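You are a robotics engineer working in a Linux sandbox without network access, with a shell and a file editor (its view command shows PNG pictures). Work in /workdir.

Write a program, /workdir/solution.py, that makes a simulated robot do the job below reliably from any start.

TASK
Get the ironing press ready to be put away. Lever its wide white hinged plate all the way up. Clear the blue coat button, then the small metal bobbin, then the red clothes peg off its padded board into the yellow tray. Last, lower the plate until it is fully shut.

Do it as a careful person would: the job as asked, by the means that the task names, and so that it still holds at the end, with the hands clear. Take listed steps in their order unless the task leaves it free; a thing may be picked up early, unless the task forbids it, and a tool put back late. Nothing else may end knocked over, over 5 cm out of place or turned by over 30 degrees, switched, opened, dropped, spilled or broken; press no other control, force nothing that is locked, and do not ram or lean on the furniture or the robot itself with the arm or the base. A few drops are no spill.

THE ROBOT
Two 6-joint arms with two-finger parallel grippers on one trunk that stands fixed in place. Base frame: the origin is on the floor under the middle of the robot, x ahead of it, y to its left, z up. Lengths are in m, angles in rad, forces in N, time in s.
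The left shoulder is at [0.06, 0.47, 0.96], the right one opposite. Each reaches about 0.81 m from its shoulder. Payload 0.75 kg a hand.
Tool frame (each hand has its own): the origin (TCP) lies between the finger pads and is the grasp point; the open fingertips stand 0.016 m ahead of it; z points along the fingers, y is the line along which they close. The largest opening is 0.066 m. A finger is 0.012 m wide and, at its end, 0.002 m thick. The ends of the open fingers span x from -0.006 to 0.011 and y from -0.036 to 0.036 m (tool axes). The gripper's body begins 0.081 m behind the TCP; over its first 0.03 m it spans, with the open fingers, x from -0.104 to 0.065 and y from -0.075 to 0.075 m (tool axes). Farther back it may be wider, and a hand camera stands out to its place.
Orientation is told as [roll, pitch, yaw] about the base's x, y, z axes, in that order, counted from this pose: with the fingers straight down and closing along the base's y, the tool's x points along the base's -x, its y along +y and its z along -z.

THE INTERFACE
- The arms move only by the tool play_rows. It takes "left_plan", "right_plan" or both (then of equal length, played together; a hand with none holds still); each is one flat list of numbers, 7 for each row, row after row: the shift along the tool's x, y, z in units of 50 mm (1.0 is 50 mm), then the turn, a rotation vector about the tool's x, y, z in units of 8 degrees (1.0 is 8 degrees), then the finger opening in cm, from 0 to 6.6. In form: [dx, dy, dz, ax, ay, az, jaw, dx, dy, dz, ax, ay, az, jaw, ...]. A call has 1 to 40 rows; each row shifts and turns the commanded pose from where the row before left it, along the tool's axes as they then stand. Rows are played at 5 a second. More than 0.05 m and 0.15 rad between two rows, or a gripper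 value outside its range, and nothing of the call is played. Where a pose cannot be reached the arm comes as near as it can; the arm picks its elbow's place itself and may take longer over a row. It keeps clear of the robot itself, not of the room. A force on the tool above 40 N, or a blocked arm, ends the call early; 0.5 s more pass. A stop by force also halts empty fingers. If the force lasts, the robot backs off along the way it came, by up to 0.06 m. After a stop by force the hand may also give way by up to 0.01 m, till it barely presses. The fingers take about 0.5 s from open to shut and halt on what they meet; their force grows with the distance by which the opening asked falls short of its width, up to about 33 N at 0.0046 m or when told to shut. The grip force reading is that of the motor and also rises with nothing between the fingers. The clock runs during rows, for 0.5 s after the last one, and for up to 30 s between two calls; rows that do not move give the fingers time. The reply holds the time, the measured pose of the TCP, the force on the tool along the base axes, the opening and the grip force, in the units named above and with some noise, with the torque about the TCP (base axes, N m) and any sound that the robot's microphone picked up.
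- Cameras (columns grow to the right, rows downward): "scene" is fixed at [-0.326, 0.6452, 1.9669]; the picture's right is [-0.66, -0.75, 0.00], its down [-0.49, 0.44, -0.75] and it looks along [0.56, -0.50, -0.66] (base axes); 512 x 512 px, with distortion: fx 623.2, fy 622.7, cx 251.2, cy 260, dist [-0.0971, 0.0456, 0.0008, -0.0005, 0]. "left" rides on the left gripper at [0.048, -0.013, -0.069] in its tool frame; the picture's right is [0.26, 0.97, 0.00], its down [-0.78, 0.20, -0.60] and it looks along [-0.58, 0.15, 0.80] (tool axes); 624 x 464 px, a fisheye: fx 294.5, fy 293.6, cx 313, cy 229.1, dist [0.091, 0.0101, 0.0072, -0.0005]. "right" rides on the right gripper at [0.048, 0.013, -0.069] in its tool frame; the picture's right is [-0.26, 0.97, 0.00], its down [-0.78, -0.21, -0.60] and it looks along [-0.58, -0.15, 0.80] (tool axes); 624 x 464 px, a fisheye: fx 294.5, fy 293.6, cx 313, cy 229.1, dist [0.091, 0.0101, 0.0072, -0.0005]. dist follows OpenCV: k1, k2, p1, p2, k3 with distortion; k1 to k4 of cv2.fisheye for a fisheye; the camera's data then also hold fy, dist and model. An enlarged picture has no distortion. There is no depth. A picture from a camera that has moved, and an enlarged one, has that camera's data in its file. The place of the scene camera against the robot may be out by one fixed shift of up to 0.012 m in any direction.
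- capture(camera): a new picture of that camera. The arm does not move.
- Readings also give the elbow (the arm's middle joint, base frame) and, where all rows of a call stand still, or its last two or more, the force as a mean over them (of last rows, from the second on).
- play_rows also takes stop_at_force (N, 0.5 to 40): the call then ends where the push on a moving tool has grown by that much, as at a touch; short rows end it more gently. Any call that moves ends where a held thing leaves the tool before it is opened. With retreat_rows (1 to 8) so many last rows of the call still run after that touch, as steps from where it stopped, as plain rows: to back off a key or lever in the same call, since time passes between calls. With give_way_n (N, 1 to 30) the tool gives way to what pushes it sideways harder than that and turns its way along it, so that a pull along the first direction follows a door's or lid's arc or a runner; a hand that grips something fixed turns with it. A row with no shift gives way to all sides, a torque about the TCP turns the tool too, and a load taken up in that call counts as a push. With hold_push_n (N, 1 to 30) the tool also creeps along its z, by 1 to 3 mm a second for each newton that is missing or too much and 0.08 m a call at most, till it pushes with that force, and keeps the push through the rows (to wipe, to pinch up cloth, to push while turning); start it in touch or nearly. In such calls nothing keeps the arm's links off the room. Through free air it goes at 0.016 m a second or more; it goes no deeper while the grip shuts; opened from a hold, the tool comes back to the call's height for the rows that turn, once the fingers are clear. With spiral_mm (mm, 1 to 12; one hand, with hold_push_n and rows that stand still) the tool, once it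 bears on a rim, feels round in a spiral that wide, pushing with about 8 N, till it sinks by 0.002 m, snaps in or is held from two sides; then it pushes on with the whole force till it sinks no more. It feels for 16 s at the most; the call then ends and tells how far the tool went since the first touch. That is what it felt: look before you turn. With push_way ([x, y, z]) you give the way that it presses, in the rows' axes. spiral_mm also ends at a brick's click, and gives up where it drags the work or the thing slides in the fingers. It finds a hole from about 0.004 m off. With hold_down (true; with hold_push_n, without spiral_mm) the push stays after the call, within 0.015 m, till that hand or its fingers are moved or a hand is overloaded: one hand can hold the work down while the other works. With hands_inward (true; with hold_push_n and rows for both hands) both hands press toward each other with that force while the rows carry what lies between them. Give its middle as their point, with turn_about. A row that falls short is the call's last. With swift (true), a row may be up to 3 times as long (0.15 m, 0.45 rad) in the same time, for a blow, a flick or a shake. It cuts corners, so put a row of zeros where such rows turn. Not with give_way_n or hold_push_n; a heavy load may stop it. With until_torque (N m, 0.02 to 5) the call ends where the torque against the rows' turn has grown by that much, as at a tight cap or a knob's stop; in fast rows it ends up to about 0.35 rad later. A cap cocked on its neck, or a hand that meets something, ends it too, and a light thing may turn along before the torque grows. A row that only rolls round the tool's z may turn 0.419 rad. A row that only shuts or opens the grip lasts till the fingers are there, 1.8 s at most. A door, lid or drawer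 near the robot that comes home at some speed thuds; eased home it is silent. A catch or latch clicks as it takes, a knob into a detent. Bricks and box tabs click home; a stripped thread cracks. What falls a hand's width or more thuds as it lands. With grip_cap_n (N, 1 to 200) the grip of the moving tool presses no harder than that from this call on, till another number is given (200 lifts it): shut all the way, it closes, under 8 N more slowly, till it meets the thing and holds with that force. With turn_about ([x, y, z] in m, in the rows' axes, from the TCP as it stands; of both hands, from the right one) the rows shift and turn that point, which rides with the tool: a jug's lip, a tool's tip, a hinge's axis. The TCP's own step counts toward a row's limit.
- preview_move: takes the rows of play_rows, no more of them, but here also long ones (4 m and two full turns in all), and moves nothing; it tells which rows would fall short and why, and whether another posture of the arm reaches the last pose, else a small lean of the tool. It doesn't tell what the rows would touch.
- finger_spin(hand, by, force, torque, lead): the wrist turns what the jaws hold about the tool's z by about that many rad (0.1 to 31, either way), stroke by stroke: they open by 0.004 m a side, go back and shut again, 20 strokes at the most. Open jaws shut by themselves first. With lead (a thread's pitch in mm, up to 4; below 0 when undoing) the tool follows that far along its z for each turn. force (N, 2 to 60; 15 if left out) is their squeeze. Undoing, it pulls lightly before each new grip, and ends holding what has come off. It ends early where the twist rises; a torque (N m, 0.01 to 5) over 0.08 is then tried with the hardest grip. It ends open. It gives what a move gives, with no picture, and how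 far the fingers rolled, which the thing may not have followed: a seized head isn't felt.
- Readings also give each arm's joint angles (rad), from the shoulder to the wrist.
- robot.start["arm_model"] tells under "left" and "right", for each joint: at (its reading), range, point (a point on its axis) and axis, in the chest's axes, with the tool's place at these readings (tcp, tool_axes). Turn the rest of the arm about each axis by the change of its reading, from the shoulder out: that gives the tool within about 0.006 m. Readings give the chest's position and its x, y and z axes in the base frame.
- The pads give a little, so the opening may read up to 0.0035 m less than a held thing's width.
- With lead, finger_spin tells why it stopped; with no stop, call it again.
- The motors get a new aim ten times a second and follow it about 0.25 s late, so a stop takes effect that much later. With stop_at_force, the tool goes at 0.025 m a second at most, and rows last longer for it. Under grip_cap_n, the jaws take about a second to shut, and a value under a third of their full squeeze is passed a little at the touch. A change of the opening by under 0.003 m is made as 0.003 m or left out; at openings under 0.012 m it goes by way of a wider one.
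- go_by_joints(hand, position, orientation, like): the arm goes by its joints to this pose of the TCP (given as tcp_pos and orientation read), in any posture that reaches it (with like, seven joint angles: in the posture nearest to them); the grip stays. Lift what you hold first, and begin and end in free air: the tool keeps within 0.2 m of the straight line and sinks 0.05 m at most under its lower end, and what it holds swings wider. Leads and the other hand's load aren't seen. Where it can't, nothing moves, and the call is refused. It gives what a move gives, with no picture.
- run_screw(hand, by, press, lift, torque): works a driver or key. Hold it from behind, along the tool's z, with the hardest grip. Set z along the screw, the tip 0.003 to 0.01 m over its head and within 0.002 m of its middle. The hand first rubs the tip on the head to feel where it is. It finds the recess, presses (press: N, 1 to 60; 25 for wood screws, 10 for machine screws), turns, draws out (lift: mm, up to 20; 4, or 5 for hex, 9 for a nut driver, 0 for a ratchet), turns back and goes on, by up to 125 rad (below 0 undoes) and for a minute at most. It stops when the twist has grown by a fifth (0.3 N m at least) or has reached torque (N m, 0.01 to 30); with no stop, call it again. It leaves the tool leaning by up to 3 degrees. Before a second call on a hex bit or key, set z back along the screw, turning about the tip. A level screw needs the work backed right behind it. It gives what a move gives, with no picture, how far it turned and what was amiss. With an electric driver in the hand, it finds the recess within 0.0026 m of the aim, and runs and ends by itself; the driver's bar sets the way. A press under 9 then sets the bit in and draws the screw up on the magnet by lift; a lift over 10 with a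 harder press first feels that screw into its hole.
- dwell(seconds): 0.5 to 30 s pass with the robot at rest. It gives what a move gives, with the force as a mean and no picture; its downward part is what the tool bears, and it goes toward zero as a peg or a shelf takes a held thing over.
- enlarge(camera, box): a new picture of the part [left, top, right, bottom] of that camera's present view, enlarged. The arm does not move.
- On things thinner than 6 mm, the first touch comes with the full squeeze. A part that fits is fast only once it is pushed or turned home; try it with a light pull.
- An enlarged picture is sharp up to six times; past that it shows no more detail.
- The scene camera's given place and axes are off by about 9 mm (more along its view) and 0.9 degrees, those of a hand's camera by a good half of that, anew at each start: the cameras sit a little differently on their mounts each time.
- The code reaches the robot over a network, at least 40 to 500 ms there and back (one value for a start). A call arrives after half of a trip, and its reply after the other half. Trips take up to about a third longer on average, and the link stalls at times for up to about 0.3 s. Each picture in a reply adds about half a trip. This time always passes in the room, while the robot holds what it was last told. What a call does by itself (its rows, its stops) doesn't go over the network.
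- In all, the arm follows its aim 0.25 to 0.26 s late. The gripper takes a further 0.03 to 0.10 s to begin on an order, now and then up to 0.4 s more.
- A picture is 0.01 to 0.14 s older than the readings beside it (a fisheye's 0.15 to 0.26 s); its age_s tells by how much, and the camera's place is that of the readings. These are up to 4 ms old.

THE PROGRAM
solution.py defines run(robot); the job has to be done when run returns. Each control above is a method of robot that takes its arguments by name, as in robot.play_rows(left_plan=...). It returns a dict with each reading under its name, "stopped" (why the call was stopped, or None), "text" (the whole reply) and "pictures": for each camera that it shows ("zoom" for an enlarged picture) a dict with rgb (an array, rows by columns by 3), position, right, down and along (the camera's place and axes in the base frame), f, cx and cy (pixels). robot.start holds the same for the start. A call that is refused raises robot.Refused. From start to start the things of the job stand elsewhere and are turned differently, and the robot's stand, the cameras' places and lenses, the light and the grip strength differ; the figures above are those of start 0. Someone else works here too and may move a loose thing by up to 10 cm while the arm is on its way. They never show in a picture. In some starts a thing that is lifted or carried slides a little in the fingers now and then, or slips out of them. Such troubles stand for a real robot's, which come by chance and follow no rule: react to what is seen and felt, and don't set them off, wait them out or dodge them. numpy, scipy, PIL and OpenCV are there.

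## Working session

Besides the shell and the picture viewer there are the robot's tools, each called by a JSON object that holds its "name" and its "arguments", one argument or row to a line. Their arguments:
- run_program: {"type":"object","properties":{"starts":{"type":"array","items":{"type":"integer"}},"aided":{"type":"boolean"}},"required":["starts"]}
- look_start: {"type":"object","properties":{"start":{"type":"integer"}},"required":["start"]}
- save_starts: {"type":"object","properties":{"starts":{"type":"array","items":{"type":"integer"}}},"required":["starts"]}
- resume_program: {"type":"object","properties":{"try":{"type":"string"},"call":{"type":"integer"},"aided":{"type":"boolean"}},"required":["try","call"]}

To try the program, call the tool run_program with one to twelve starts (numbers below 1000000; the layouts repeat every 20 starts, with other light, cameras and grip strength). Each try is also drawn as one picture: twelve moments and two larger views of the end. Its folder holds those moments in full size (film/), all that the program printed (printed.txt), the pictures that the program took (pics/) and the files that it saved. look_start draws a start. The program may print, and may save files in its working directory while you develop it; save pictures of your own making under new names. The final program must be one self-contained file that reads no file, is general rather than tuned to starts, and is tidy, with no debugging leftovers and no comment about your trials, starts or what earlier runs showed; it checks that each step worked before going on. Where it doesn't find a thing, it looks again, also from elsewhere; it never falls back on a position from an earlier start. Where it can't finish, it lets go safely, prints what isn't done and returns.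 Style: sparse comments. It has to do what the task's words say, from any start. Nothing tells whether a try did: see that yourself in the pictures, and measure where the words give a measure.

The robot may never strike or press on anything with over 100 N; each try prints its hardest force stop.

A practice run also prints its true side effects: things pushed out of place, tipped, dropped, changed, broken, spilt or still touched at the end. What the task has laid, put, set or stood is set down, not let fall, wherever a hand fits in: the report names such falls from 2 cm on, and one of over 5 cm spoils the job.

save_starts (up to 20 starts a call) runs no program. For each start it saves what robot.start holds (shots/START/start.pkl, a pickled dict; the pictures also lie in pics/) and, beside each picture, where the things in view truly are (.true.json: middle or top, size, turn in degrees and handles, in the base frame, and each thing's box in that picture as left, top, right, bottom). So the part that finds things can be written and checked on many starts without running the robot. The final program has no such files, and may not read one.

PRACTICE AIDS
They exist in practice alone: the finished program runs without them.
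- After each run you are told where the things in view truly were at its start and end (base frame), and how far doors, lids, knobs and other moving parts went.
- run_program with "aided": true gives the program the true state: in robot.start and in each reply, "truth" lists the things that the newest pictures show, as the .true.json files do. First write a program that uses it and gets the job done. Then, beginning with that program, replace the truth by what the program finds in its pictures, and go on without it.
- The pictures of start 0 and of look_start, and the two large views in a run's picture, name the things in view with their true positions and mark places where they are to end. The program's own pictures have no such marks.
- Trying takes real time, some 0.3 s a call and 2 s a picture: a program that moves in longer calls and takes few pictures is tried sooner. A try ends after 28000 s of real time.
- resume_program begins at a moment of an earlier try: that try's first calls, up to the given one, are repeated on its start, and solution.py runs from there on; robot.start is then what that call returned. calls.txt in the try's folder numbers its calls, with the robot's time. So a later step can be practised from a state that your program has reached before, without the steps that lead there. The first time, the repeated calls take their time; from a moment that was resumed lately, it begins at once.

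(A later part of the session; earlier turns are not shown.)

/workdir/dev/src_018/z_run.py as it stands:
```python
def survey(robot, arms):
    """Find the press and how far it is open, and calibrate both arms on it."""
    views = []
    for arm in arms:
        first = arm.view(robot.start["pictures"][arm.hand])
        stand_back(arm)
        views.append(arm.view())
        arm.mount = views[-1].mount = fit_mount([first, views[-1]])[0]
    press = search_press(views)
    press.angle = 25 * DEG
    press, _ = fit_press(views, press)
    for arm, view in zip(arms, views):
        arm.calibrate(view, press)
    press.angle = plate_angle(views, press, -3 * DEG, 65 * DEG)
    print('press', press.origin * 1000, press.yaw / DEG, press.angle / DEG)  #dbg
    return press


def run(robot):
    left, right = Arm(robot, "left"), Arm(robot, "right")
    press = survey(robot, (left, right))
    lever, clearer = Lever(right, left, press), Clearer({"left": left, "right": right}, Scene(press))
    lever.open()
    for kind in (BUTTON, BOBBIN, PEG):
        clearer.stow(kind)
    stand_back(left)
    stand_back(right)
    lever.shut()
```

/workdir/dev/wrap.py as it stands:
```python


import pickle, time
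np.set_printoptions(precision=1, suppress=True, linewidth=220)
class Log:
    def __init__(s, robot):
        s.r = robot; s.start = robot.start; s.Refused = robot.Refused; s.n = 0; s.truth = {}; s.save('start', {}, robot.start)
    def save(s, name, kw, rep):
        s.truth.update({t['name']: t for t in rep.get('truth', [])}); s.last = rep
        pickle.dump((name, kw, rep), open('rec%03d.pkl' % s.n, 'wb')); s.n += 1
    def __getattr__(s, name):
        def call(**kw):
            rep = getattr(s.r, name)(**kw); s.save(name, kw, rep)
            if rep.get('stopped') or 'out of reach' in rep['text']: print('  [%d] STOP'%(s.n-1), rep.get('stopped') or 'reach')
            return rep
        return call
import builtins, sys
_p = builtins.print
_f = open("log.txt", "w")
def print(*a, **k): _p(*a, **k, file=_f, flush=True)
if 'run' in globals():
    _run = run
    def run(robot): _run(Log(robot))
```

```bash
cd /workdir; ls; wc -l src/*.py; cat dev/build.sh
```

```text
dev
pics
runs
shots
solution.py
src
start0
  107 src/a_geom.py
  161 src/b_view.py
  143 src/c_press.py
   98 src/c_things.py
  229 src/d_arm.py
  135 src/e_scene.py
  176 src/f_job.py
  239 src/g_clear.py
   40 src/z_run.py
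 1328 total
#!/bin/bash
# usage: build.sh [dev]  -> solution.py
cd /workdir
cat src/*.py > dev/sol.py
if [ "$1" = "dev" ]; then cat dev/sol.py dev/wrap.py > solution.py; else grep -v '#dbg$' dev/sol.py | cat -s > /tmp/s.py; grep -v '#dbg$' dev/sol.py > solution.py; fi
```

```bash
cd /workdir; cat src/d_arm.py src/e_scene.py
```

```text
FRICTION_LAG = np.array([0.005, 0.013, 0.008, 0.003, 0.007, 0.005])
SOFTNESS = 1 / np.array([150, 125, 300, 70, 110, np.inf])
BIAS_SPREAD = np.r_[[0.02, 0.012, 0.012], [0.8 * DEG] * 3, np.array([1.2, 0.8, 0.8, 2.2, 2.2, 2.2]) * DEG]
BIAS_DRIFT = np.r_[[0.002] * 3, [0.6 * DEG] * 3, np.zeros(6)]
VIEW_SLACK = np.r_[[0.0005] * 3, [0.15 * DEG] * 3]


def difference(goal, pose):
    return np.r_[goal[0] - pose[0], rotvec(goal[1] @ pose[1].T)]


def nudged(pose, twist):
    return pose[0] + twist[:3], rot(twist[3:]) @ pose[1]


def shifted(pose, shift):
    return pose[0] + shift, pose[1]


class Joints:
    """Kinematics of one arm."""

    def __init__(self, start, hand):
        model = start["arm_model"][hand]
        chest, axes = np.array(start["chest position"]), np.array(start["chest axes"])
        self.used = np.ptp(model["range"], axis=1) > 0.1
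        self.zero, self.range = np.array(model["at"])[self.used], np.array(model["range"])[self.used]
        self.points = np.array(model["point"])[self.used] @ axes + chest
        self.axes = unit(np.array(model["axis"])[self.used] @ axes)
        self.tool = np.array(model["tcp"]) @ axes + chest, (np.array(model["tool_axes"]) @ axes).T
        self.reach = np.linalg.norm(self.points[[2, 4]] - self.points[[1, 2]], axis=1).sum()

    def chain(self, angles):
        """The tool's pose, and a point on each joint's axis with its direction."""
        turn, shift, points, axes = np.eye(3), np.zeros(3), [], []
        for point, axis, own in zip(self.points, self.axes, rot(self.axes * (angles - self.zero)[:, None])):
            points.append(turn @ point + shift)
            axes.append(turn @ axis)
            shift, turn = shift + turn @ (point - own @ point), turn @ own
        return (turn @ self.tool[0] + shift, turn @ self.tool[1]), np.array(points), np.array(axes)

    def forward(self, angles):
        """The tool's pose and Jacobian."""
        pose, points, axes = self.chain(angles)
        return pose, np.vstack([np.cross(axes, pose[0] - points).T, axes.T])

    def solve(self, pose, angles):
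        """Joint angles for a pose, and by how much they miss it."""
        weight = np.r_[1, 1, 1, 0.2, 0.2, 0.2]
        for _ in range(40):
            reached, jacobian = self.forward(angles)
            miss, jacobian = difference(pose, reached) * weight, jacobian * weight[:, None]
            if np.linalg.norm(miss) < 3e-5:
                break
            step = jacobian.T @ np.linalg.solve(jacobian @ jacobian.T + 1e-4 * np.eye(6), miss)
            angles = np.clip(angles + step * min(1, 0.3 / abs(step).max()), *self.range.T)
        return angles, np.linalg.norm(miss)


class Arm:
    """One arm. Poses are true ones unless they are called read.

    The two differ by a bias (a shift, a turn of the tool, an offset of each joint), kept in a Kalman filter.
    """

    def __init__(self, robot, hand):
        self.robot, self.hand, self.joints = robot, hand, Joints(robot.start, hand)
        self.side = 1 if hand == "left" else -1
        self.mount, self.bias, self.doubt = np.zeros(6), np.zeros(12), np.diag(BIAS_SPREAD ** 2)
        self.lag = np.array([-FRICTION_LAG, FRICTION_LAG])
        self.jaw = OPEN
        self.take(robot.start)
        self.aim, self.learnt_at = self.read, self.angles

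    def take(self, reply):
        self.read, self.width = read_pose(reply, self.hand), reply[self.hand + "_width"]
        self.force = np.array(reply[self.hand + "_contact_force"])
        self.angles = self.joints.solve(self.read, np.array(reply[self.hand + "_joint angles"])[self.joints.used])[0]

    def effect(self, angles):
        """The matrix that makes the tool's error out of the bias."""
        pose, jacobian = self.joints.forward(angles)
        return np.hstack([np.eye(6), np.vstack([jacobian[:3], pose[1].T @ jacobian[3:]])])

    @property
    def error(self):
        return self.effect(self.angles) @ self.bias

    @property
    def pose(self):
        return true_pose(self.read, self.error)

    @property
    def empty(self):
        return self.width < 0.0015

    def as_read(self, pose, near=None):
        angles = self.angles if near is None else near
        for _ in range(2):
            error = self.effect(angles) @ self.bias
            read = pose[0] - error[:3], pose[1] @ rot(-error[3:])
            angles = self.joints.solve(read, angles)[0]
        return read, angles

    def error_modes(self, slack):
        """Independent modes of the tool's unknown error here, and what each tells of the bias."""
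        self.doubt += np.diag(BIAS_DRIFT ** 2) * min(np.linalg.norm(self.angles - self.learnt_at), 1.0)
        self.learnt_at, effect = self.angles, self.effect(self.angles)
        modes = np.linalg.cholesky(effect @ self.doubt @ effect.T + np.diag(slack ** 2))
        return modes, np.linalg.solve(modes, effect @ self.doubt).T

    def calibrate(self, view, press):
        """Learn from the board's outline in a view taken here."""
        modes, gain = self.error_modes(VIEW_SLACK)
        fit = fit_error(view, press, self.error, modes)
        if fit:
            self.bias += gain @ fit[0]
            self.doubt -= gain @ (np.eye(6) - fit[1]) @ gain.T
        return fit is not None

    def feel(self, way, distance, spread):
        """Learn from a touch that the tool lies this much farther along a direction."""
        modes, gain = self.error_modes(VIEW_SLACK * 0.1)
        seen = way @ modes[:3]
        gain = gain @ seen / np.sqrt(seen @ seen + spread ** 2)
        self.bias += gain * distance / np.sqrt(seen @ seen + spread ** 2)
        self.doubt -= np.outer(gain, gain)

    def view(self, picture=None):
        picture = picture or self.robot.capture(camera=self.hand)["pictures"][self.hand]
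        return View(picture, self.read, self.width, self.mount, self.error)

    def play(self, aims, step=0.03, rest=1, **limits):
        """Send the aim through these read poses; tell whether it got to the end."""
        rows, last = [], self.aim
        for aim in aims:
            twist = difference(aim, last)
            count = int(max(np.linalg.norm(twist[:3]) / step, np.linalg.norm(twist[3:]) / (3.5 * step))) + 1
            for _ in range(count):
                rows.append((np.r_[twist[:3] @ last[1] / 0.05, twist[3:] @ last[1] / (8 * DEG)] / count,
                             nudged(last, twist / count)))
                last = rows[-1][1]
        rows += [(np.zeros(6), last)] * rest
        for first in range(0, len(rows), 40):
            batch = rows[first:first + 40]
            plan = [float(value) for row, _ in batch for value in (*row, 100 * self.jaw)]
            reply = self.robot.play_rows(**{self.hand + "_plan": plan}, **limits)
            self.take(reply)
            self.aim = batch[-1][1]
            if reply["stopped"] or "out of reach" in reply["text"]:
                self.aim = self.read
                return False
        return True

    def lead(self):
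        """How far each joint's aim lies beyond the joint."""
        return np.clip(self.joints.solve(self.aim, self.angles)[0] - self.angles, -0.03, 0.03)

    def go(self, *poses, step=0.03, within=None, touch=False):
        """Move through poses, leading each joint by what its friction holds back."""
        for _ in range(4):
            aims, angles, lead = [], self.angles, self.lead()
            for pose in poses:
                before, (goal, angles) = angles, self.as_read(pose, angles)
                lead = np.where(abs(angles - before) > 0.0015, np.where(angles > before, self.lag[1], self.lag[0]), lead)
                aims.append(nudged(goal, self.joints.forward(angles)[1] @ lead))
            if not self.play(aims, step):
                return False
            if not touch:
                lead = self.lead()
                ways = [lead < self.lag.mean(0), lead > self.lag.mean(0)] & (abs(self.angles - before) > 0.004)
                self.lag += 0.5 * ways * (lead - self.lag)
            if within is None or np.linalg.norm(self.read[0] - goal[0]) < within:
                break
            poses = poses[-1:]
        return True

    def push(self, poses, forces):
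        """Move through close poses while the tool exerts these forces."""
        turn = self.as_read(poses[-1])[1] - self.angles
        friction = self.lag.mean(0) + np.clip(turn / 0.01, -1, 1) * np.diff(self.lag, axis=0)[0] / 2
        angles, aims = self.angles, []
        for pose, force in zip(poses, forces):
            read, angles = self.as_read(pose, angles)
            jacobian = self.joints.forward(angles)[1]
            aims.append(nudged(read, jacobian @ (friction + SOFTNESS * (force @ jacobian[:3]))))
        return self.play(aims, rest=0)

    def lowest_tip(self):
        tcp, axes = self.pose
        tips = [[x, y * self.width / 2, TIP_Z] for x in (TIP_NEAR, TIP_FAR) for y in (-1, 1)]
        return (tcp + tips @ axes.T)[:, 2].min()

    def touch_down(self, pose, level, tolerance):
        """Lower the fingertips onto the level that they should meet at this pose; tell whether they did.

        The aim sinks on the way the arm yields, so that the tips press straight down and drag nothing.
        """
        if not self.go(shifted(pose, 0.007 * Z), step=0.015, within=0.002):
            return False
        jacobian = self.joints.forward(self.angles)[1]
        sink = jacobian @ (SOFTNESS * jacobian[2])
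        via = [pose]
        for depth in (0.008, 0.014, 0.020):
            if not self.go(*via, nudged(pose, -depth * sink / sink[2]), step=0.005, touch=True):
                return False
            print('      touch', depth, (self.pose[0] - pose[0]) * 1000, 'tip %.1f' % (1000 * (self.lowest_tip() - level)), self.force)  #dbg
            if self.pose[0][2] - pose[0][2] + depth > 0.005:
                return self.lowest_tip() - level < tolerance
            via = []
        return False

    def set_jaw(self, opening, **limits):
        self.jaw = opening
        for _ in range(4):
            before = self.width
            self.play([], rest=3, **limits)
            if abs(self.width - before) < 0.001 or abs(self.width - opening) < 0.001:
                break

    def heading_to(self, point):
        return np.arctan2(*(point - self.joints.points[1])[1::-1])

    def to_wrist(self, pose):
        """From the shoulder to the wrist."""
        hand = np.linalg.norm(self.joints.tool[0] - self.joints.points[4])
        return pose[0] - hand * pose[1][:, 2] - self.joints.points[1]


BOARD, IN_TRAY, TABLE = "on the board", "in the tray", "on the table"
LEVELS = {BOARD: 0.0, IN_TRAY: TABLE_Z + 0.004, TABLE: TABLE_Z}
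TRAY_WALL = 0.004

Stance = namedtuple("Stance", "point heading lean")


def block(low, high, step):
    """Points that fill a box."""
    grid = np.meshgrid(*[np.linspace(a, b, int((b - a) / step) + 2) for a, b in zip(low, high)])
    return np.stack(grid, -1).reshape(-1, 3)


HAND_BODY = np.vstack([block([-0.025, -0.075, -0.115], [0.025, 0.075, -0.081], 0.025),
                       block([-0.112, -0.023, -0.14], [-0.04, 0.023, -0.094], 0.025),
                       block([0.04, -0.025, -0.10], [0.065, 0.025, -0.081], 0.025),
                       block([0.04, -0.02, -0.08], [0.052, 0.02, -0.068], 0.025),
                       block([-0.04, -0.04, -0.25], [0.04, 0.04, -0.115], 0.04)])


def finger_points(opening):
    finger = np.vstack([line(FINGER_HULL[a], FINGER_HULL[b], 14) for a, b in ((0, 5), (1, 3), (2, 4), (1, 6))])
    return np.vstack([(finger + Y * opening / 2) * [1, side, 1] for side in (-1, 1)])


def bite(lean):
    """In the tool frame: the point of a surface whose thing the leaning fingertips pinch best."""
    ahead = 0.005 * max(1 - lean / (45 * DEG), 0)
    return np.array([TIP_NEAR - ahead * np.cos(lean), 0, TIP_Z + ahead * np.sin(lean)])


def standing(stance):
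    axes = leaning(stance.heading, stance.lean)
    return stance.point - axes @ bite(stance.lean), axes


class Scene:
    """What is known of the press, the tray and the loose things."""

    def __init__(self, press):
        self.press, self.tray, self.things = press, None, {}

    def level(self, place):
        return self.press.origin[2] + LEVELS[place]

    def place_at(self, point):
        return min(LEVELS, key=lambda place: abs(self.level(place) - point[2]))

    def surface(self, place, margin=0.0):
        def shows(points, eye):
            local = self.press.to_local(points)
            if place == BOARD:
                inside = (abs(local[..., :2]) < [BOARD_X - 0.004 + margin, BOARD_Y - 0.004 + margin]).all(-1)
                return inside & ~hidden_by_plate(self.press, eye, points)
            beyond = (abs(self.tray.to_local(points)[..., :2]) - TRAY.size[:2] / 2).max(-1) if self.tray else 1.0
            if place == IN_TRAY:
                return beyond < margin
            return (local[..., 0] < -BOARD_X + margin) & (beyond > 0.005)
        return shows

    def search(self, view, kind, place):
        if place == IN_TRAY:
            centre, reach = self.tray.origin, 0.09
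        else:
            centre, reach = self.press.to_base([0 if place == BOARD else -0.25, 0.05, 0]), 0.35
        return locate(view, kind, np.r_[centre[:2], self.level(place)], reach, self.surface(place))

    def search_near(self, view, thing, reach):
        return locate(view, thing.kind, thing.origin, reach, self.surface(self.place_at(thing.origin), 0.008))

    def search_tray(self, view):
        """Update the tray's pose if the view shows all of it."""
        centre = self.press.to_base([-0.25, 0.1, TABLE_Z])
        tray = locate(view, TRAY, centre, 0.35, lambda points, eye: True)
        tray = tray and locate(view, TRAY, tray.origin, 0.03, lambda points, eye: True)
        if tray is None:
            return False
        rim = tray.to_base(block(TRAY.size * [-0.5, -0.5, 1], TRAY.size * [0.5, 0.5, 1], 0.01))
        seen = np.mean(sample(view.free(), view.project(rim)) > 0.99)
        print('      tray', self.press.to_local(tray.origin) * 1000, '%.1f deg score %.2f seen %.2f' % (tray.yaw / DEG, tray.score, seen))  #dbg
        if seen < 0.65:
            return False
        self.tray = tray
        return True

    def room(self, points, floor=None, skip=None):
        """How far these points stay from everything but one surface and one thing."""
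        local, plate = self.press.to_local(points), self.press.to_plate(points, self.press.angle)
        gaps = [box_distance(plate, PLATE_LOW, PLATE_HIGH),
                box_distance(plate, BAR - [0.01, BAR_HALF + 0.01, 0.01], BAR + [0.05, BAR_HALF + 0.01, 0.01]),
                box_distance(local, [BOARD_X, -BOARD_Y, TABLE_Z], HINGE + [0.05, BOARD_Y, 0.03])]
        if floor != BOARD:
            gaps.append(box_distance(local, [-BOARD_X, -BOARD_Y, TABLE_Z], [BOARD_X, BOARD_Y, 0]))
        if floor is None:
            gaps.append(local[..., 2] - TABLE_Z)
        in_tray = self.tray.to_local(points)
        from_wall = abs((abs(in_tray[..., :2]) - TRAY.size[:2] / 2).max(-1) + TRAY_WALL / 2) - TRAY_WALL / 2
        gaps.append(np.maximum(from_wall, in_tray[..., 2] - TRAY.size[2]))
        gaps += [thing.distance(points) for name, thing in self.things.items() if name != skip]
        return np.min(gaps)

    def best_stance(self, arm, kind, place, opening, choices, load=None):
        """Of (stance, cost) choices, the one that suits the arm and leaves the most room; None if none will do."""
        fingers, ranked = finger_points(opening), []
        for stance, cost in choices:
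            tcp, axes = standing(stance)
            body = self.room(tcp + HAND_BODY @ axes.T, None, kind.name)
            tips = self.room(tcp + fingers @ axes.T, place, kind.name)
            held = 1.0 if load is None else self.room(tcp + load @ axes.T, place, kind.name)
            if body > 0.003 and min(tips, held) > -0.003:
                lack = np.maximum([0.03 - body, 0.014 - body, 0.006 - tips, 0.014 - held], 0)
                ranked.append((cost + lack @ [30, 150, 400, 300], stance))
        best = (np.inf, None)
        for cost, stance in sorted(ranked, key=lambda choice: choice[0]):
            if cost >= best[0]:
                break
            cost += self.strain(arm, standing(stance))
            if cost < best[0]:
                best = cost, stance
        self.cost = best[0]  #dbg
        return best[1]

    def strain(self, arm, pose):
        """The cost of the arm's posture: high near a joint's end, a straight elbow or wrist, or the plate."""
        if np.linalg.norm(arm.to_wrist(pose)) > arm.joints.reach:
            return np.inf
        angles, miss = arm.joints.solve(pose, np.array([-arm.heading_to(pose[0]), 0.4, 1.5, 0, 1.0, 0]))
        spare = np.min(abs(angles[:, None] - arm.joints.range))
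        forearm = self.room(line(*arm.joints.chain(angles)[1][[2, 4]], 6))
        elbow, wrist = angles[2], angles[4]
        if miss > 0.0005 or spare < 0.06 or elbow < 0.4 or wrist < 0.15 or forearm < 0.055:
            return np.inf
        return 10 * (max(0.9 - elbow, 0) + max(0.45 - wrist, 0) + max(0.2 - spare, 0)) + 0.5 * abs(angles[3])
```

```bash
cd /workdir; cat src/f_job.py src/g_clear.py src/z_run.py
```

```text
GRIP_ASIDE, GRIP_DEPTH = -0.065, 0.004
BAR_WIDTH_AT_TCP, FINGER_TAPER = 0.0155, 0.21
ELBOW_STEP, SLACK = 0.0025, np.array([0.02, 0.015, 0.02, 0.12, 0.12, 0.12])
SWINGS = np.linspace(-0.2, 1.2, 15)


def stand_back(arm, height=1.2):
    y, lean = (0.2, 30) if arm.side > 0 else (-0.25, 35)
    arm.jaw = OPEN
    arm.go((np.array([0.25, y, height]), leaning(-arm.side * 35 * DEG, lean * DEG)))


class Lever:
    """Moves the plate by its bar with one arm, while the other arm's camera watches."""

    def __init__(self, arm, watcher, press):
        self.arm, self.watcher, self.press = arm, watcher, press
        self.push, self.swing = 12.0, 0.0

    def look(self, expected, calibrate=True):
        view, self.press.angle = self.watcher.view(), expected
        if calibrate and expected > 30 * DEG:
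            self.watcher.calibrate(view, self.press)
        angle = plate_angle([view], self.press, expected - 9 * DEG, expected + 9 * DEG)
        print('   look: expected %.1f seen %s true %s score %.2f' % (expected / DEG, angle and round(angle / DEG, 1), self.arm.robot.truth.get('ironing press plate', {}).get('now'), plate_angle.score.max()))  #dbg
        self.press.angle = expected if angle is None else angle
        return angle is not None

    def handle_pose(self, angle, swing, depth=GRIP_DEPTH):
        """The tool on the bar. As swing grows, the wrist comes round towards the shoulder."""
        turn = rot(Y * (42 - 47 * swing) * DEG) @ rot(Z * (37 * swing - 10) * DEG)
        axes = self.press.axes @ turn @ np.array([-Y, -Z, X]).T
        return self.press.from_plate(BAR + GRIP_ASIDE * Y, angle) + depth * axes[:, 2], axes

    def stretch(self, angle, swing):
        return np.linalg.norm(self.arm.to_wrist(self.handle_pose(angle, swing)))

    def swing_for(self, angle, stretch):
        return np.interp(-stretch, [-self.stretch(angle, swing) for swing in SWINGS], SWINGS)

    def bar_depth(self):
        """The fingers taper, so their opening tells how deep the bar lies between them."""
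        return (BAR_WIDTH_AT_TCP - self.arm.width) / FINGER_TAPER

    def held_bar(self):
        tcp, axes = self.arm.pose
        return tcp - np.clip(self.bar_depth(), -0.01, 0.025) * axes[:, 2]

    def report(self, tag):  #dbg
        print(tag, 'held %.1f true %s' % (self.press.angle_at(self.held_bar()) / DEG, self.arm.robot.truth.get('ironing press plate', {}).get('now')), 'F', np.round(self.arm.force).astype(int), 'w', self.arm.width, '%.2f' % self.arm.angles[2], 'bz', self.arm.robot.truth.get('coat button', {}).get('centre', [0] * 3)[2])  #dbg

    def take_handle(self, stretch):
        """Grip the bar; tell whether that worked."""
        arm, angle = self.arm, self.press.angle
        self.swing = self.swing_for(angle, stretch)
        axes = self.handle_pose(angle, self.swing)[1]
        clear = -0.009 * (axes[:, 1] @ self.press.axes @ rot(Y * angle) @ X) * axes[:, 1]
        arm.jaw, depth = 0.056, GRIP_DEPTH
        arm.go(shifted(self.handle_pose(angle, self.swing, -0.075), clear))
        if 10 * DEG < angle < 40 * DEG:
            arm.calibrate(arm.view(), self.press)
        for _ in range(5):
            if not arm.go(shifted(self.handle_pose(angle, self.swing, depth), clear), step=0.015, within=0.005):
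                return False
            arm.set_jaw(0.0, grip_cap_n=15)
            self.report('grip %.2f' % self.swing)  #dbg
            if 0.008 < arm.width < 0.02 and abs(self.bar_depth() - GRIP_DEPTH) < 0.007:
                break
            depth += 0.012 if arm.width < 0.008 else -0.012 if arm.width > 0.02 else GRIP_DEPTH - self.bar_depth()
            arm.set_jaw(0.045)
        else:
            return False
        arm.set_jaw(0.0, grip_cap_n=26)
        self.look(angle)
        print('   shift', (self.press.from_plate(BAR, self.press.angle) - self.held_bar()) * 1000)  #dbg
        for way in self.press.axes.T[[0, 2]]:
            arm.feel(way, way @ (self.press.from_plate(BAR, self.press.angle) - self.held_bar()), 0.001)
        return True

    def lift(self):
        """Lift with the elbow bending all the way, so that its friction takes from the force reading.

        The last degrees go by sight, as a push against the plate's stop would rock the whole press.
        Tell whether the plate got there.
        """
        arm, angle, swing = self.arm, self.press.angle, self.swing
        push, aside, seen, arrived = 0.0, 0.0, None, False
        for _ in range(30):
            goal = angle + np.clip(PLATE_TRAVEL + 0.4 * DEG - (seen or angle), 1 * DEG, 3 * DEG) if push else angle
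            stretch = self.stretch(angle, swing) - ELBOW_STEP
            further = self.swing_for(goal, stretch)
            if further > 1.0 and angle < PLATE_TRAVEL - 4 * DEG:
                break
            offset = np.clip(difference(arm.pose, self.handle_pose(angle, swing)), -SLACK, SLACK)
            rows = line([angle, swing, push], [goal, min(further, 1.1), push or self.push], 6)[1:]
            done = arm.push([nudged(self.handle_pose(a, s), offset) for a, s, _ in rows],
                            [p * self.press.tangent(a) + aside * self.press.axes[:, 1] for a, _, p in rows])
            before, angle = angle, self.press.angle_at(self.held_bar())
            self.report('goal %.1f push %.1f sw %.2f' % (goal / DEG, rows[-1, 2], further))  #dbg
            if angle > PLATE_TRAVEL - 7 * DEG:
                was, seen = seen, self.look(seen or angle, seen is None) and self.press.angle
                stalled = was and seen and push > self.push + 1 and seen - was < 0.3 * DEG
                arrived = seen > PLATE_TRAVEL - (1.8 if stalled or not done else 0.3) * DEG
            if arrived or not done or arm.width < 0.006 or angle > PLATE_TRAVEL + 4 * DEG:
                break
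            if angle - before > 2 * DEG:
                self.push = push
            push = min(rows[-1, 2] + 1.5 * (goal - angle) / DEG, 32.0)
            swing = min(self.swing_for(angle, stretch), 1.1)
            aside = np.clip(aside + 0.4 * (arm.force @ self.press.axes[:, 1] - 20), 0, 8)
        arm.push([arm.pose], [0.3 * self.push * self.press.tangent(angle)])
        self.report('relaxed')  #dbg
        self.press.angle = min(seen or angle, PLATE_TRAVEL)
        return arrived

    def leave_handle(self, way):
        """Let go with the finger that could move the plate back the farther from the bar."""
        arm = self.arm
        arm.set_jaw(max(arm.jaw, 0.024))
        tcp, axes = arm.pose
        arm.jaw = 0.05
        beside = tcp - way * 0.011 * axes[:, 1] - 0.01 * axes[:, 2]
        arm.go((beside, axes), step=0.005)
        arm.go((beside - 0.065 * axes[:, 2], axes), step=0.015)
        self.report('left')  #dbg
        stand_back(arm)

    def open(self):
        for _ in range(6):
            gripped = self.take_handle(min(0.546, self.stretch(PLATE_TRAVEL, 1.0) + 0.06))
            arrived = gripped and self.lift()
            top = self.press.angle
            self.leave_handle(1 if gripped else 0)
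            if self.look(top) and self.press.angle > (top - 1 * DEG if arrived else PLATE_TRAVEL - 0.5 * DEG):
                self.press.angle = min(self.press.angle, PLATE_TRAVEL)
                return
        raise Trouble("the plate would not go all the way up")

    def lower(self):
        """Lower the plate and press it onto the board; tell whether it came to rest there."""
        arm, start, done = self.arm, self.press.angle, True
        parts = np.linspace(0, 1, int(start / DEG) + 8)[1:]
        for some in np.array_split(parts, len(parts) // 24 + 1):
            poses = [self.handle_pose(start + part * (3 * DEG - start), self.swing + part * (0.25 - self.swing)) for part in some]
            done = done and arm.play([arm.as_read(pose)[0] for pose in poses])
            self.report('down')  #dbg
        angle, push, rests = self.press.angle_at(self.held_bar()), 2.0, False
        for _ in range(16 if done else 0):
            offset = np.clip(difference(arm.pose, self.handle_pose(angle, 0.25)), -SLACK, SLACK)
            angles = np.linspace(angle, angle - 1 * DEG, 5)[1:]
            done = arm.push([nudged(self.handle_pose(a, 0.25), offset) for a in angles],
                            [-push * self.press.tangent(a) for a in angles])
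            before, angle = angle, self.press.angle_at(self.held_bar())
            self.report('press %d' % push)  #dbg
            stalled = before - angle < 0.25 * DEG
            rests = not done or (stalled and push >= (max(self.push - 11, 5.0) if angle < 1.5 * DEG else 16.0))
            if rests:
                break
            push += 3.0 if stalled else 0.0
        arm.push([arm.pose], [-2 * self.press.tangent(angle)])
        self.report('relaxed')  #dbg
        self.press.angle = max(angle, 0.0)
        return rests

    def shut(self):
        for _ in range(3):
            gripped = self.take_handle(max(0.51, self.stretch(self.press.angle, SWINGS[-1]) + 0.005))
            rests = gripped and self.lower()
            felt = self.press.angle
            self.leave_handle(-1 if gripped else 0)
            self.look(felt)
            if rests and (felt + self.press.angle) / 2 < 1.5 * DEG:
                return
        raise Trouble("the plate would not shut fully")


CARRY_HEIGHT = 0.028
LEANS = np.arange(0, 53, 4) * DEG
# Hand, place in the press's frame, heading and lean.
VIEWPOINTS = (("left", (-0.26, 0.22, 0.16), -35, 10), ("left", (-0.20, 0.10, 0.14), -20, 15),
              ("left", (-0.22, 0.28, 0.14), -55, 10), ("left", (-0.34, 0.28, 0.16), -45, 0),
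              ("right", (-0.24, -0.15, 0.16), 35, 10))


class Clearer:
    """Moves loose things from the open press into the tray."""

    def __init__(self, arms, press):
        self.arms, self.press, self.scene = {arm.hand: arm for arm in arms}, press, Scene(press)
        self.stowed = set()

    def make_way(self, arm):
        for other in self.arms.values():
            if other is not arm and other.side * other.pose[0][1] < 0.33:
                other.go((np.array([0.28, other.side * 0.4, 1.16]), leaning(-other.side * 20 * DEG, 10 * DEG)))

    def look(self, arm):
        view = arm.view()
        arm.calibrate(view, self.press)
        return view

    def views(self):
        """Pictures of the board and the tray, each from another place."""
        for hand, place, heading, lean in VIEWPOINTS:
            arm = self.arms[hand]
            self.make_way(arm)
            arm.jaw = OPEN
            arm.go((self.press.to_base(place), leaning(self.press.yaw + heading * DEG, lean * DEG)))
            view = self.look(arm)
            print('   view', place, fit_error.n)  #dbg
            self.scene.search_tray(view)
            if self.scene.tray:
                yield view
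        if not self.scene.tray:
            raise Trouble("the tray was not found")

    def find(self, kind):
        """Look where the thing should be, then elsewhere; note on the way where the others lie."""
        scene, strays, found = self.scene, [], None
        scene.things.pop(kind.name, None)
        for view in self.views():
            for other in LOOSE:
                thing = scene.search(view, other, IN_TRAY if other.name in self.stowed else BOARD)
                thing = thing and scene.search_near(view, thing, 0.01)
                self.tell(other, thing)  #dbg
                if thing:
                    scene.things[other.name] = thing
            if kind.name in scene.things:
                return scene.things[kind.name]
            for thing in filter(None, [scene.search(view, kind, place) for place in LEVELS]):
                self.tell(kind, thing)  #dbg
                if thing.score > kind.least_score + 0.15 or any(s.distance(thing.origin) < 0.005 for s in strays):
                    found = max(found or thing, thing, key=lambda t: t.score)
                strays.append(thing)
            if found and kind.name not in self.stowed:
                break
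        return found

    def tell(self, kind, thing):  #dbg
        truth = self.arms['left'].robot.truth; name = {BUTTON.name: 'coat button', BOBBIN.name: 'empty bobbin', PEG.name: 'clothes peg'}[kind.name]  #dbg
        true = (np.array(truth[name]['centre']) - truth['ironing press plate']['pivot'] + HINGE) * 1000 if name in truth else []  #dbg
        print('     ', kind.name, thing and self.press.to_local(thing.origin) * 1000, thing and '%.2f %s yaw %.0f' % (thing.score, self.scene.place_at(thing.origin), thing.yaw / DEG), 'true', true)  #dbg

    def pick_stance(self, arm, thing):
        ahead = arm.heading_to(thing.origin)
        if thing.kind.round:
            headings = [(ahead + turn, 0.0) for turn in np.arange(-90, 91, 15) * DEG]
        else:
            headings = [(thing.yaw + end + skew * DEG, 0.15 * abs(skew)) for end in (0, np.pi) for skew in range(-30, 31, 10)]
        choices = [(Stance(thing.origin, heading, lean), cost + 2 * abs(lean - 12 * DEG) + 1 - np.cos(heading - ahead))
                   for heading, cost in headings for lean in LEANS]
        return self.scene.best_stance(arm, thing.kind, self.scene.place_at(thing.origin), thing.kind.size[1] + 0.02, choices)

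    def set_down_stance(self, arm, kind, held, place):
        """Round things go to the tray's far corners, which leaves the near side to the long one."""
        if place == IN_TRAY:
            spots = [[x, y, 0] for x in (-0.034, -0.025, -0.012, 0, 0.012, 0.025, 0.034) for y in (-0.019, -0.011, 0, 0.011, 0.019)]
            away = spots @ self.scene.tray.axes.T @ self.press.axes[:, 0]
            costs = 3 - 50 * np.abs(spots)[:, 0] - 70 * away if kind.round else 0 * away
            spots = self.scene.tray.to_base(spots)
        else:
            spots = self.press.to_base([[x, y, 0] for x in (-0.10, -0.06) for y in (-0.04, 0, 0.04, 0.08, 0.12)])
            costs = np.zeros(len(spots))
        spots[:, 2] = self.scene.level(place)
        ahead = arm.heading_to(spots.mean(0))
        choices = [(Stance(spot, ahead + turn, lean), cost + 80 * kind.size[0] * abs(lean - held.lean) + (1 - np.cos(turn)) / 2)
                   for spot, cost in zip(spots, costs) for turn in np.arange(-75, 76, 15) * DEG for lean in LEANS[::2]
                   if abs(lean - held.lean) < 33 * DEG]
        load = Thing(kind, np.zeros(3), 0.0).outline() @ leaning(0, held.lean) + bite(held.lean)
        return self.scene.best_stance(arm, kind, place, kind.size[1] + 0.004, choices, load)

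    def raised(self, pose, height):
        """The pose with its tips this high above the board. Over the board it rises along the slope of the plate."""
        tip = self.press.to_local(pose[0] + pose[1] @ [TIP_NEAR, 0, TIP_Z])
        back = 0.6 * max(min(tip[0] + BOARD_X, height - tip[2]), 0)
        return shifted(pose, self.press.axes @ [-back, 0, height - tip[2]])

    def before_plate(self, pose):
        """The pose drawn back to the board's front edge, where the hand can turn freely."""
        return shifted(pose, -self.press.axes[:, 0] * max(self.press.to_local(pose[0])[0] + BOARD_X - 0.02, 0))

    def clear_above(self, arm):
        above = self.raised(arm.pose, CARRY_HEIGHT)
        return above if above[0][2] > arm.pose[0][2] else arm.pose

    def pick(self, arm, thing, stance, least_width):
        """Come down around the thing, centre on it and pinch it; return the stance, or None if that failed."""
        kind, scene, place, level = thing.kind, self.scene, self.scene.place_at(thing.origin), thing.origin[2]
        self.make_way(arm)
        arm.jaw = kind.size[1] + 0.022
        above = self.raised(standing(stance), CARRY_HEIGHT)
        if not arm.go(shifted(self.before_plate(above), 0.03 * Z), above,
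                      self.raised(standing(stance), LEVELS[place] + CARRY_HEIGHT)):
            return None
        hover, hover_angles = self.look(arm), arm.angles
        print('   hover', fit_error.n, np.round(arm.angles, 2).tolist())  #dbg
        skew, miss = stance.heading - thing.yaw, np.zeros(3)
        thing = scene.search_near(hover, thing, 0.02)
        self.tell(kind, thing)  #dbg
        for leeway in (1, 1, 1.5, 2):
            if thing is None:
                return None
            turn = 0.0 if kind.round else (thing.yaw + skew - stance.heading + np.pi / 2) % np.pi - np.pi / 2
            stance = Stance(thing.origin, stance.heading + turn * (abs(turn) > 4 * DEG), stance.lean)
            if abs(turn) > 25 * DEG or not arm.touch_down(shifted(standing(stance), -miss), level, 0.009):
                return None
            arm.feel(Z, level - arm.lowest_tip(), 0.0005)
            hover.error = arm.effect(hover_angles) @ arm.bias
            thing = scene.search_near(arm.view(), thing, 0.02) or scene.search_near(hover, thing, 0.02)
            self.tell(kind, thing)  #dbg
            if thing:
                tcp, axes = arm.pose
                landed = np.r_[(tcp + axes @ bite(stance.lean))[:2], level]
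                along, across, _ = (thing.origin - landed) @ rot(Z * stance.heading)
                print('   landed: along %.1f across %.1f' % (along * 1000, across * 1000), 'miss', (landed - stance.point) * 1000)  #dbg
                if abs(along) < leeway * (0.0022 if kind.round else 0.004) and abs(across) < leeway * 0.003:
                    arm.set_jaw(0.0, grip_cap_n=18)
                    print('   width', arm.width)  #dbg
                    return stance if least_width < arm.width < kind.size[1] + 0.008 else None
                miss += 0.5 * (landed - stance.point)
        return None

    def carry(self, arm, stance):
        """Bring the held thing over a stance, keeping low."""
        start, hover = self.clear_above(arm), self.raised(standing(stance), CARRY_HEIGHT)
        return arm.go(start, self.before_plate(start), self.before_plate(hover), hover, step=0.02)

    def tray_stayed(self, arm, tray):
        """Look for the tray with a full hand, which stays level; tell whether it is where it was."""
        tcp, axes = arm.pose
        for back, rise in ((0, 0), (0.04, 0.02), (0.10, 0.06)):
            if back:
                arm.go((tcp + back * unit(axes[:, 0] * [1, 1, 0]) + rise * Z, axes), step=0.02)
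            if self.scene.search_tray(self.look(arm)):
                break
        now = self.scene.tray
        return np.linalg.norm(now.origin - tray.origin) < 0.006 and abs(np.sin(now.yaw - tray.yaw)) < 0.1

    def over_tray(self, arm, thing):
        """Whether the floor around the held thing is yellow."""
        view = arm.view()
        ring = thing.origin + 0.017 * rot(np.outer(np.arange(0, 2 * np.pi, 0.1), Z)) @ X
        sight = ring + np.linspace(0, 0.2, 6)[:, None, None] * (view.camera()[0] - ring)
        bare = np.min([other.distance(sight) for other in (thing, *self.scene.things.values())], (0, 1)) > 0.003
        pixels = view.project(ring)
        yellow = looks_yellow(sample(view.rgb, pixels))[bare & (sample(view.free(), pixels) > 0.99)]
        print('   yellow %.2f of %d' % (yellow.sum() / max(len(yellow), 1), len(yellow)))  #dbg
        return yellow.sum() >= 0.4 * len(yellow)

    def deliver(self, arm, kind, held):
        """Set the held thing down in the tray, or else on the board; tell whether it went into the tray."""
        scene = self.scene
        scene.things.pop(kind.name, None)
        arm.go(shifted(arm.pose, 0.006 * Z), self.raised(standing(held), CARRY_HEIGHT), step=0.012)
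        for attempt in range(8):
            if arm.empty:
                print('   LOST IT')  #dbg
                return False
            place, stance = IN_TRAY, attempt < 6 and self.set_down_stance(arm, kind, held, IN_TRAY)
            if not stance:
                place, stance = BOARD, self.set_down_stance(arm, kind, held, BOARD)
            if not stance:
                place, stance = scene.place_at(held.point), held
            print('   set down', place, self.press.to_local(stance.point) * 1000, scene.tray.to_local(stance.point)[:2] * 1000, '%.0f %.0f %.1f' % (stance.heading / DEG, stance.lean / DEG, scene.cost), arm.width)  #dbg
            if not self.carry(arm, stance) or (place == IN_TRAY and not self.tray_stayed(arm, scene.tray)) or arm.empty:
                continue
            pose = standing(stance)
            if not arm.go(self.raised(pose, CARRY_HEIGHT), self.raised(pose, LEVELS[place] + CARRY_HEIGHT), step=0.02):
                continue
            landed = arm.touch_down(pose, stance.point[2], 0.005 + 0.002 * attempt)
            print('   down', landed, arm.width, np.round(arm.angles, 2).tolist())  #dbg
            if landed and not arm.empty and (place != IN_TRAY or self.over_tray(arm, Thing(kind, stance.point, stance.heading))):
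                self.release(arm, kind)
                return place == IN_TRAY
        if not arm.empty:
            self.carry(arm, held)
            arm.touch_down(standing(held), held.point[2], np.inf)
        return False

    def release(self, arm, kind):
        arm.set_jaw(max(arm.width, kind.size[1]) + 0.007)
        arm.go(shifted(arm.pose, 0.008 * Z), step=0.008)

    def stow(self, kind):
        """Bring one thing into the tray, and see that it lies there."""
        for attempt in range(9):
            thing = self.find(kind)
            if thing is None and kind.name not in self.stowed:
                raise Trouble("the %s was not found" % kind.name)
            if thing is None or self.scene.place_at(thing.origin) == IN_TRAY:
                self.stowed.add(kind.name)
                return
            self.stowed.discard(kind.name)
            for arm in self.arms.values():
                stance = self.pick_stance(arm, thing)
                if stance:
                    break
            else:
                raise Trouble("the %s lies out of reach" % kind.name)
            print(kind.name, arm.hand, '%.0f %.0f %.1f' % (stance.heading / DEG, stance.lean / DEG, self.scene.cost))  #dbg
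            held = self.pick(arm, thing, stance, (0.7 if attempt < 3 else 0.3) * kind.size[1])
            if held and self.deliver(arm, kind, held):
                self.stowed.add(kind.name)
            elif arm.jaw == 0.0:
                self.release(arm, kind)
            above = self.clear_above(arm)
            arm.go(above, shifted(self.before_plate(above), 0.02 * Z), step=0.02)
        raise Trouble("the %s could not be moved" % kind.name)

    def confirm(self):
        """Before the plate comes down, see that the earlier things still lie in the tray."""
        for kind in LOOSE[:-1]:
            self.stow(kind)


def survey(robot, arms):
    """Find the press and how far it is open, and calibrate both arms on it."""
    firsts = [arm.view(robot.start["pictures"][arm.hand]) for arm in arms]
    for height in (1.2, 1.26, 1.15):
        views = []
        for arm, first in zip(arms, firsts):
            stand_back(arm, height)
            views.append(arm.view())
            arm.mount = views[-1].mount = fit_mount([first, views[-1]])
        press = search_press(views)
        if press is None:
            continue
        press, support = fit_press(views, press)
        press.angle = plate_angle(views, press, -3 * DEG, PLATE_TRAVEL + 5 * DEG)
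        print('press', press.origin * 1000, '%.1f' % (press.yaw / DEG), press.angle and '%.1f' % (press.angle / DEG), support, arms[0].mount[:3] * 1000)  #dbg
        if support > 60 and press.angle is not None:
            for arm, view in zip(arms, views):
                arm.calibrate(view, press)
            return press
    raise Trouble("the press was not found")


def run(robot):
    arms = left, right = Arm(robot, "left"), Arm(robot, "right")
    to_do = ["raise the plate"] + ["put the %s into the tray" % kind.name for kind in LOOSE] + ["shut the plate"]
    try:
        press = survey(robot, arms)
        lever, clearer = Lever(right, left, press), Clearer(arms, press)
        lever.open()
        to_do.pop(0)
        for kind in LOOSE:
            clearer.stow(kind)
            to_do.pop(0)
        clearer.confirm()
        for arm in arms:
            stand_back(arm)
        lever.shut()
        print("Done: the button, the bobbin and the peg are in the tray, and the press is shut.")
    except (Trouble, robot.Refused) as trouble:
        print("Stopped because %s. Not done: %s." % (trouble, "; ".join(to_do)))
```

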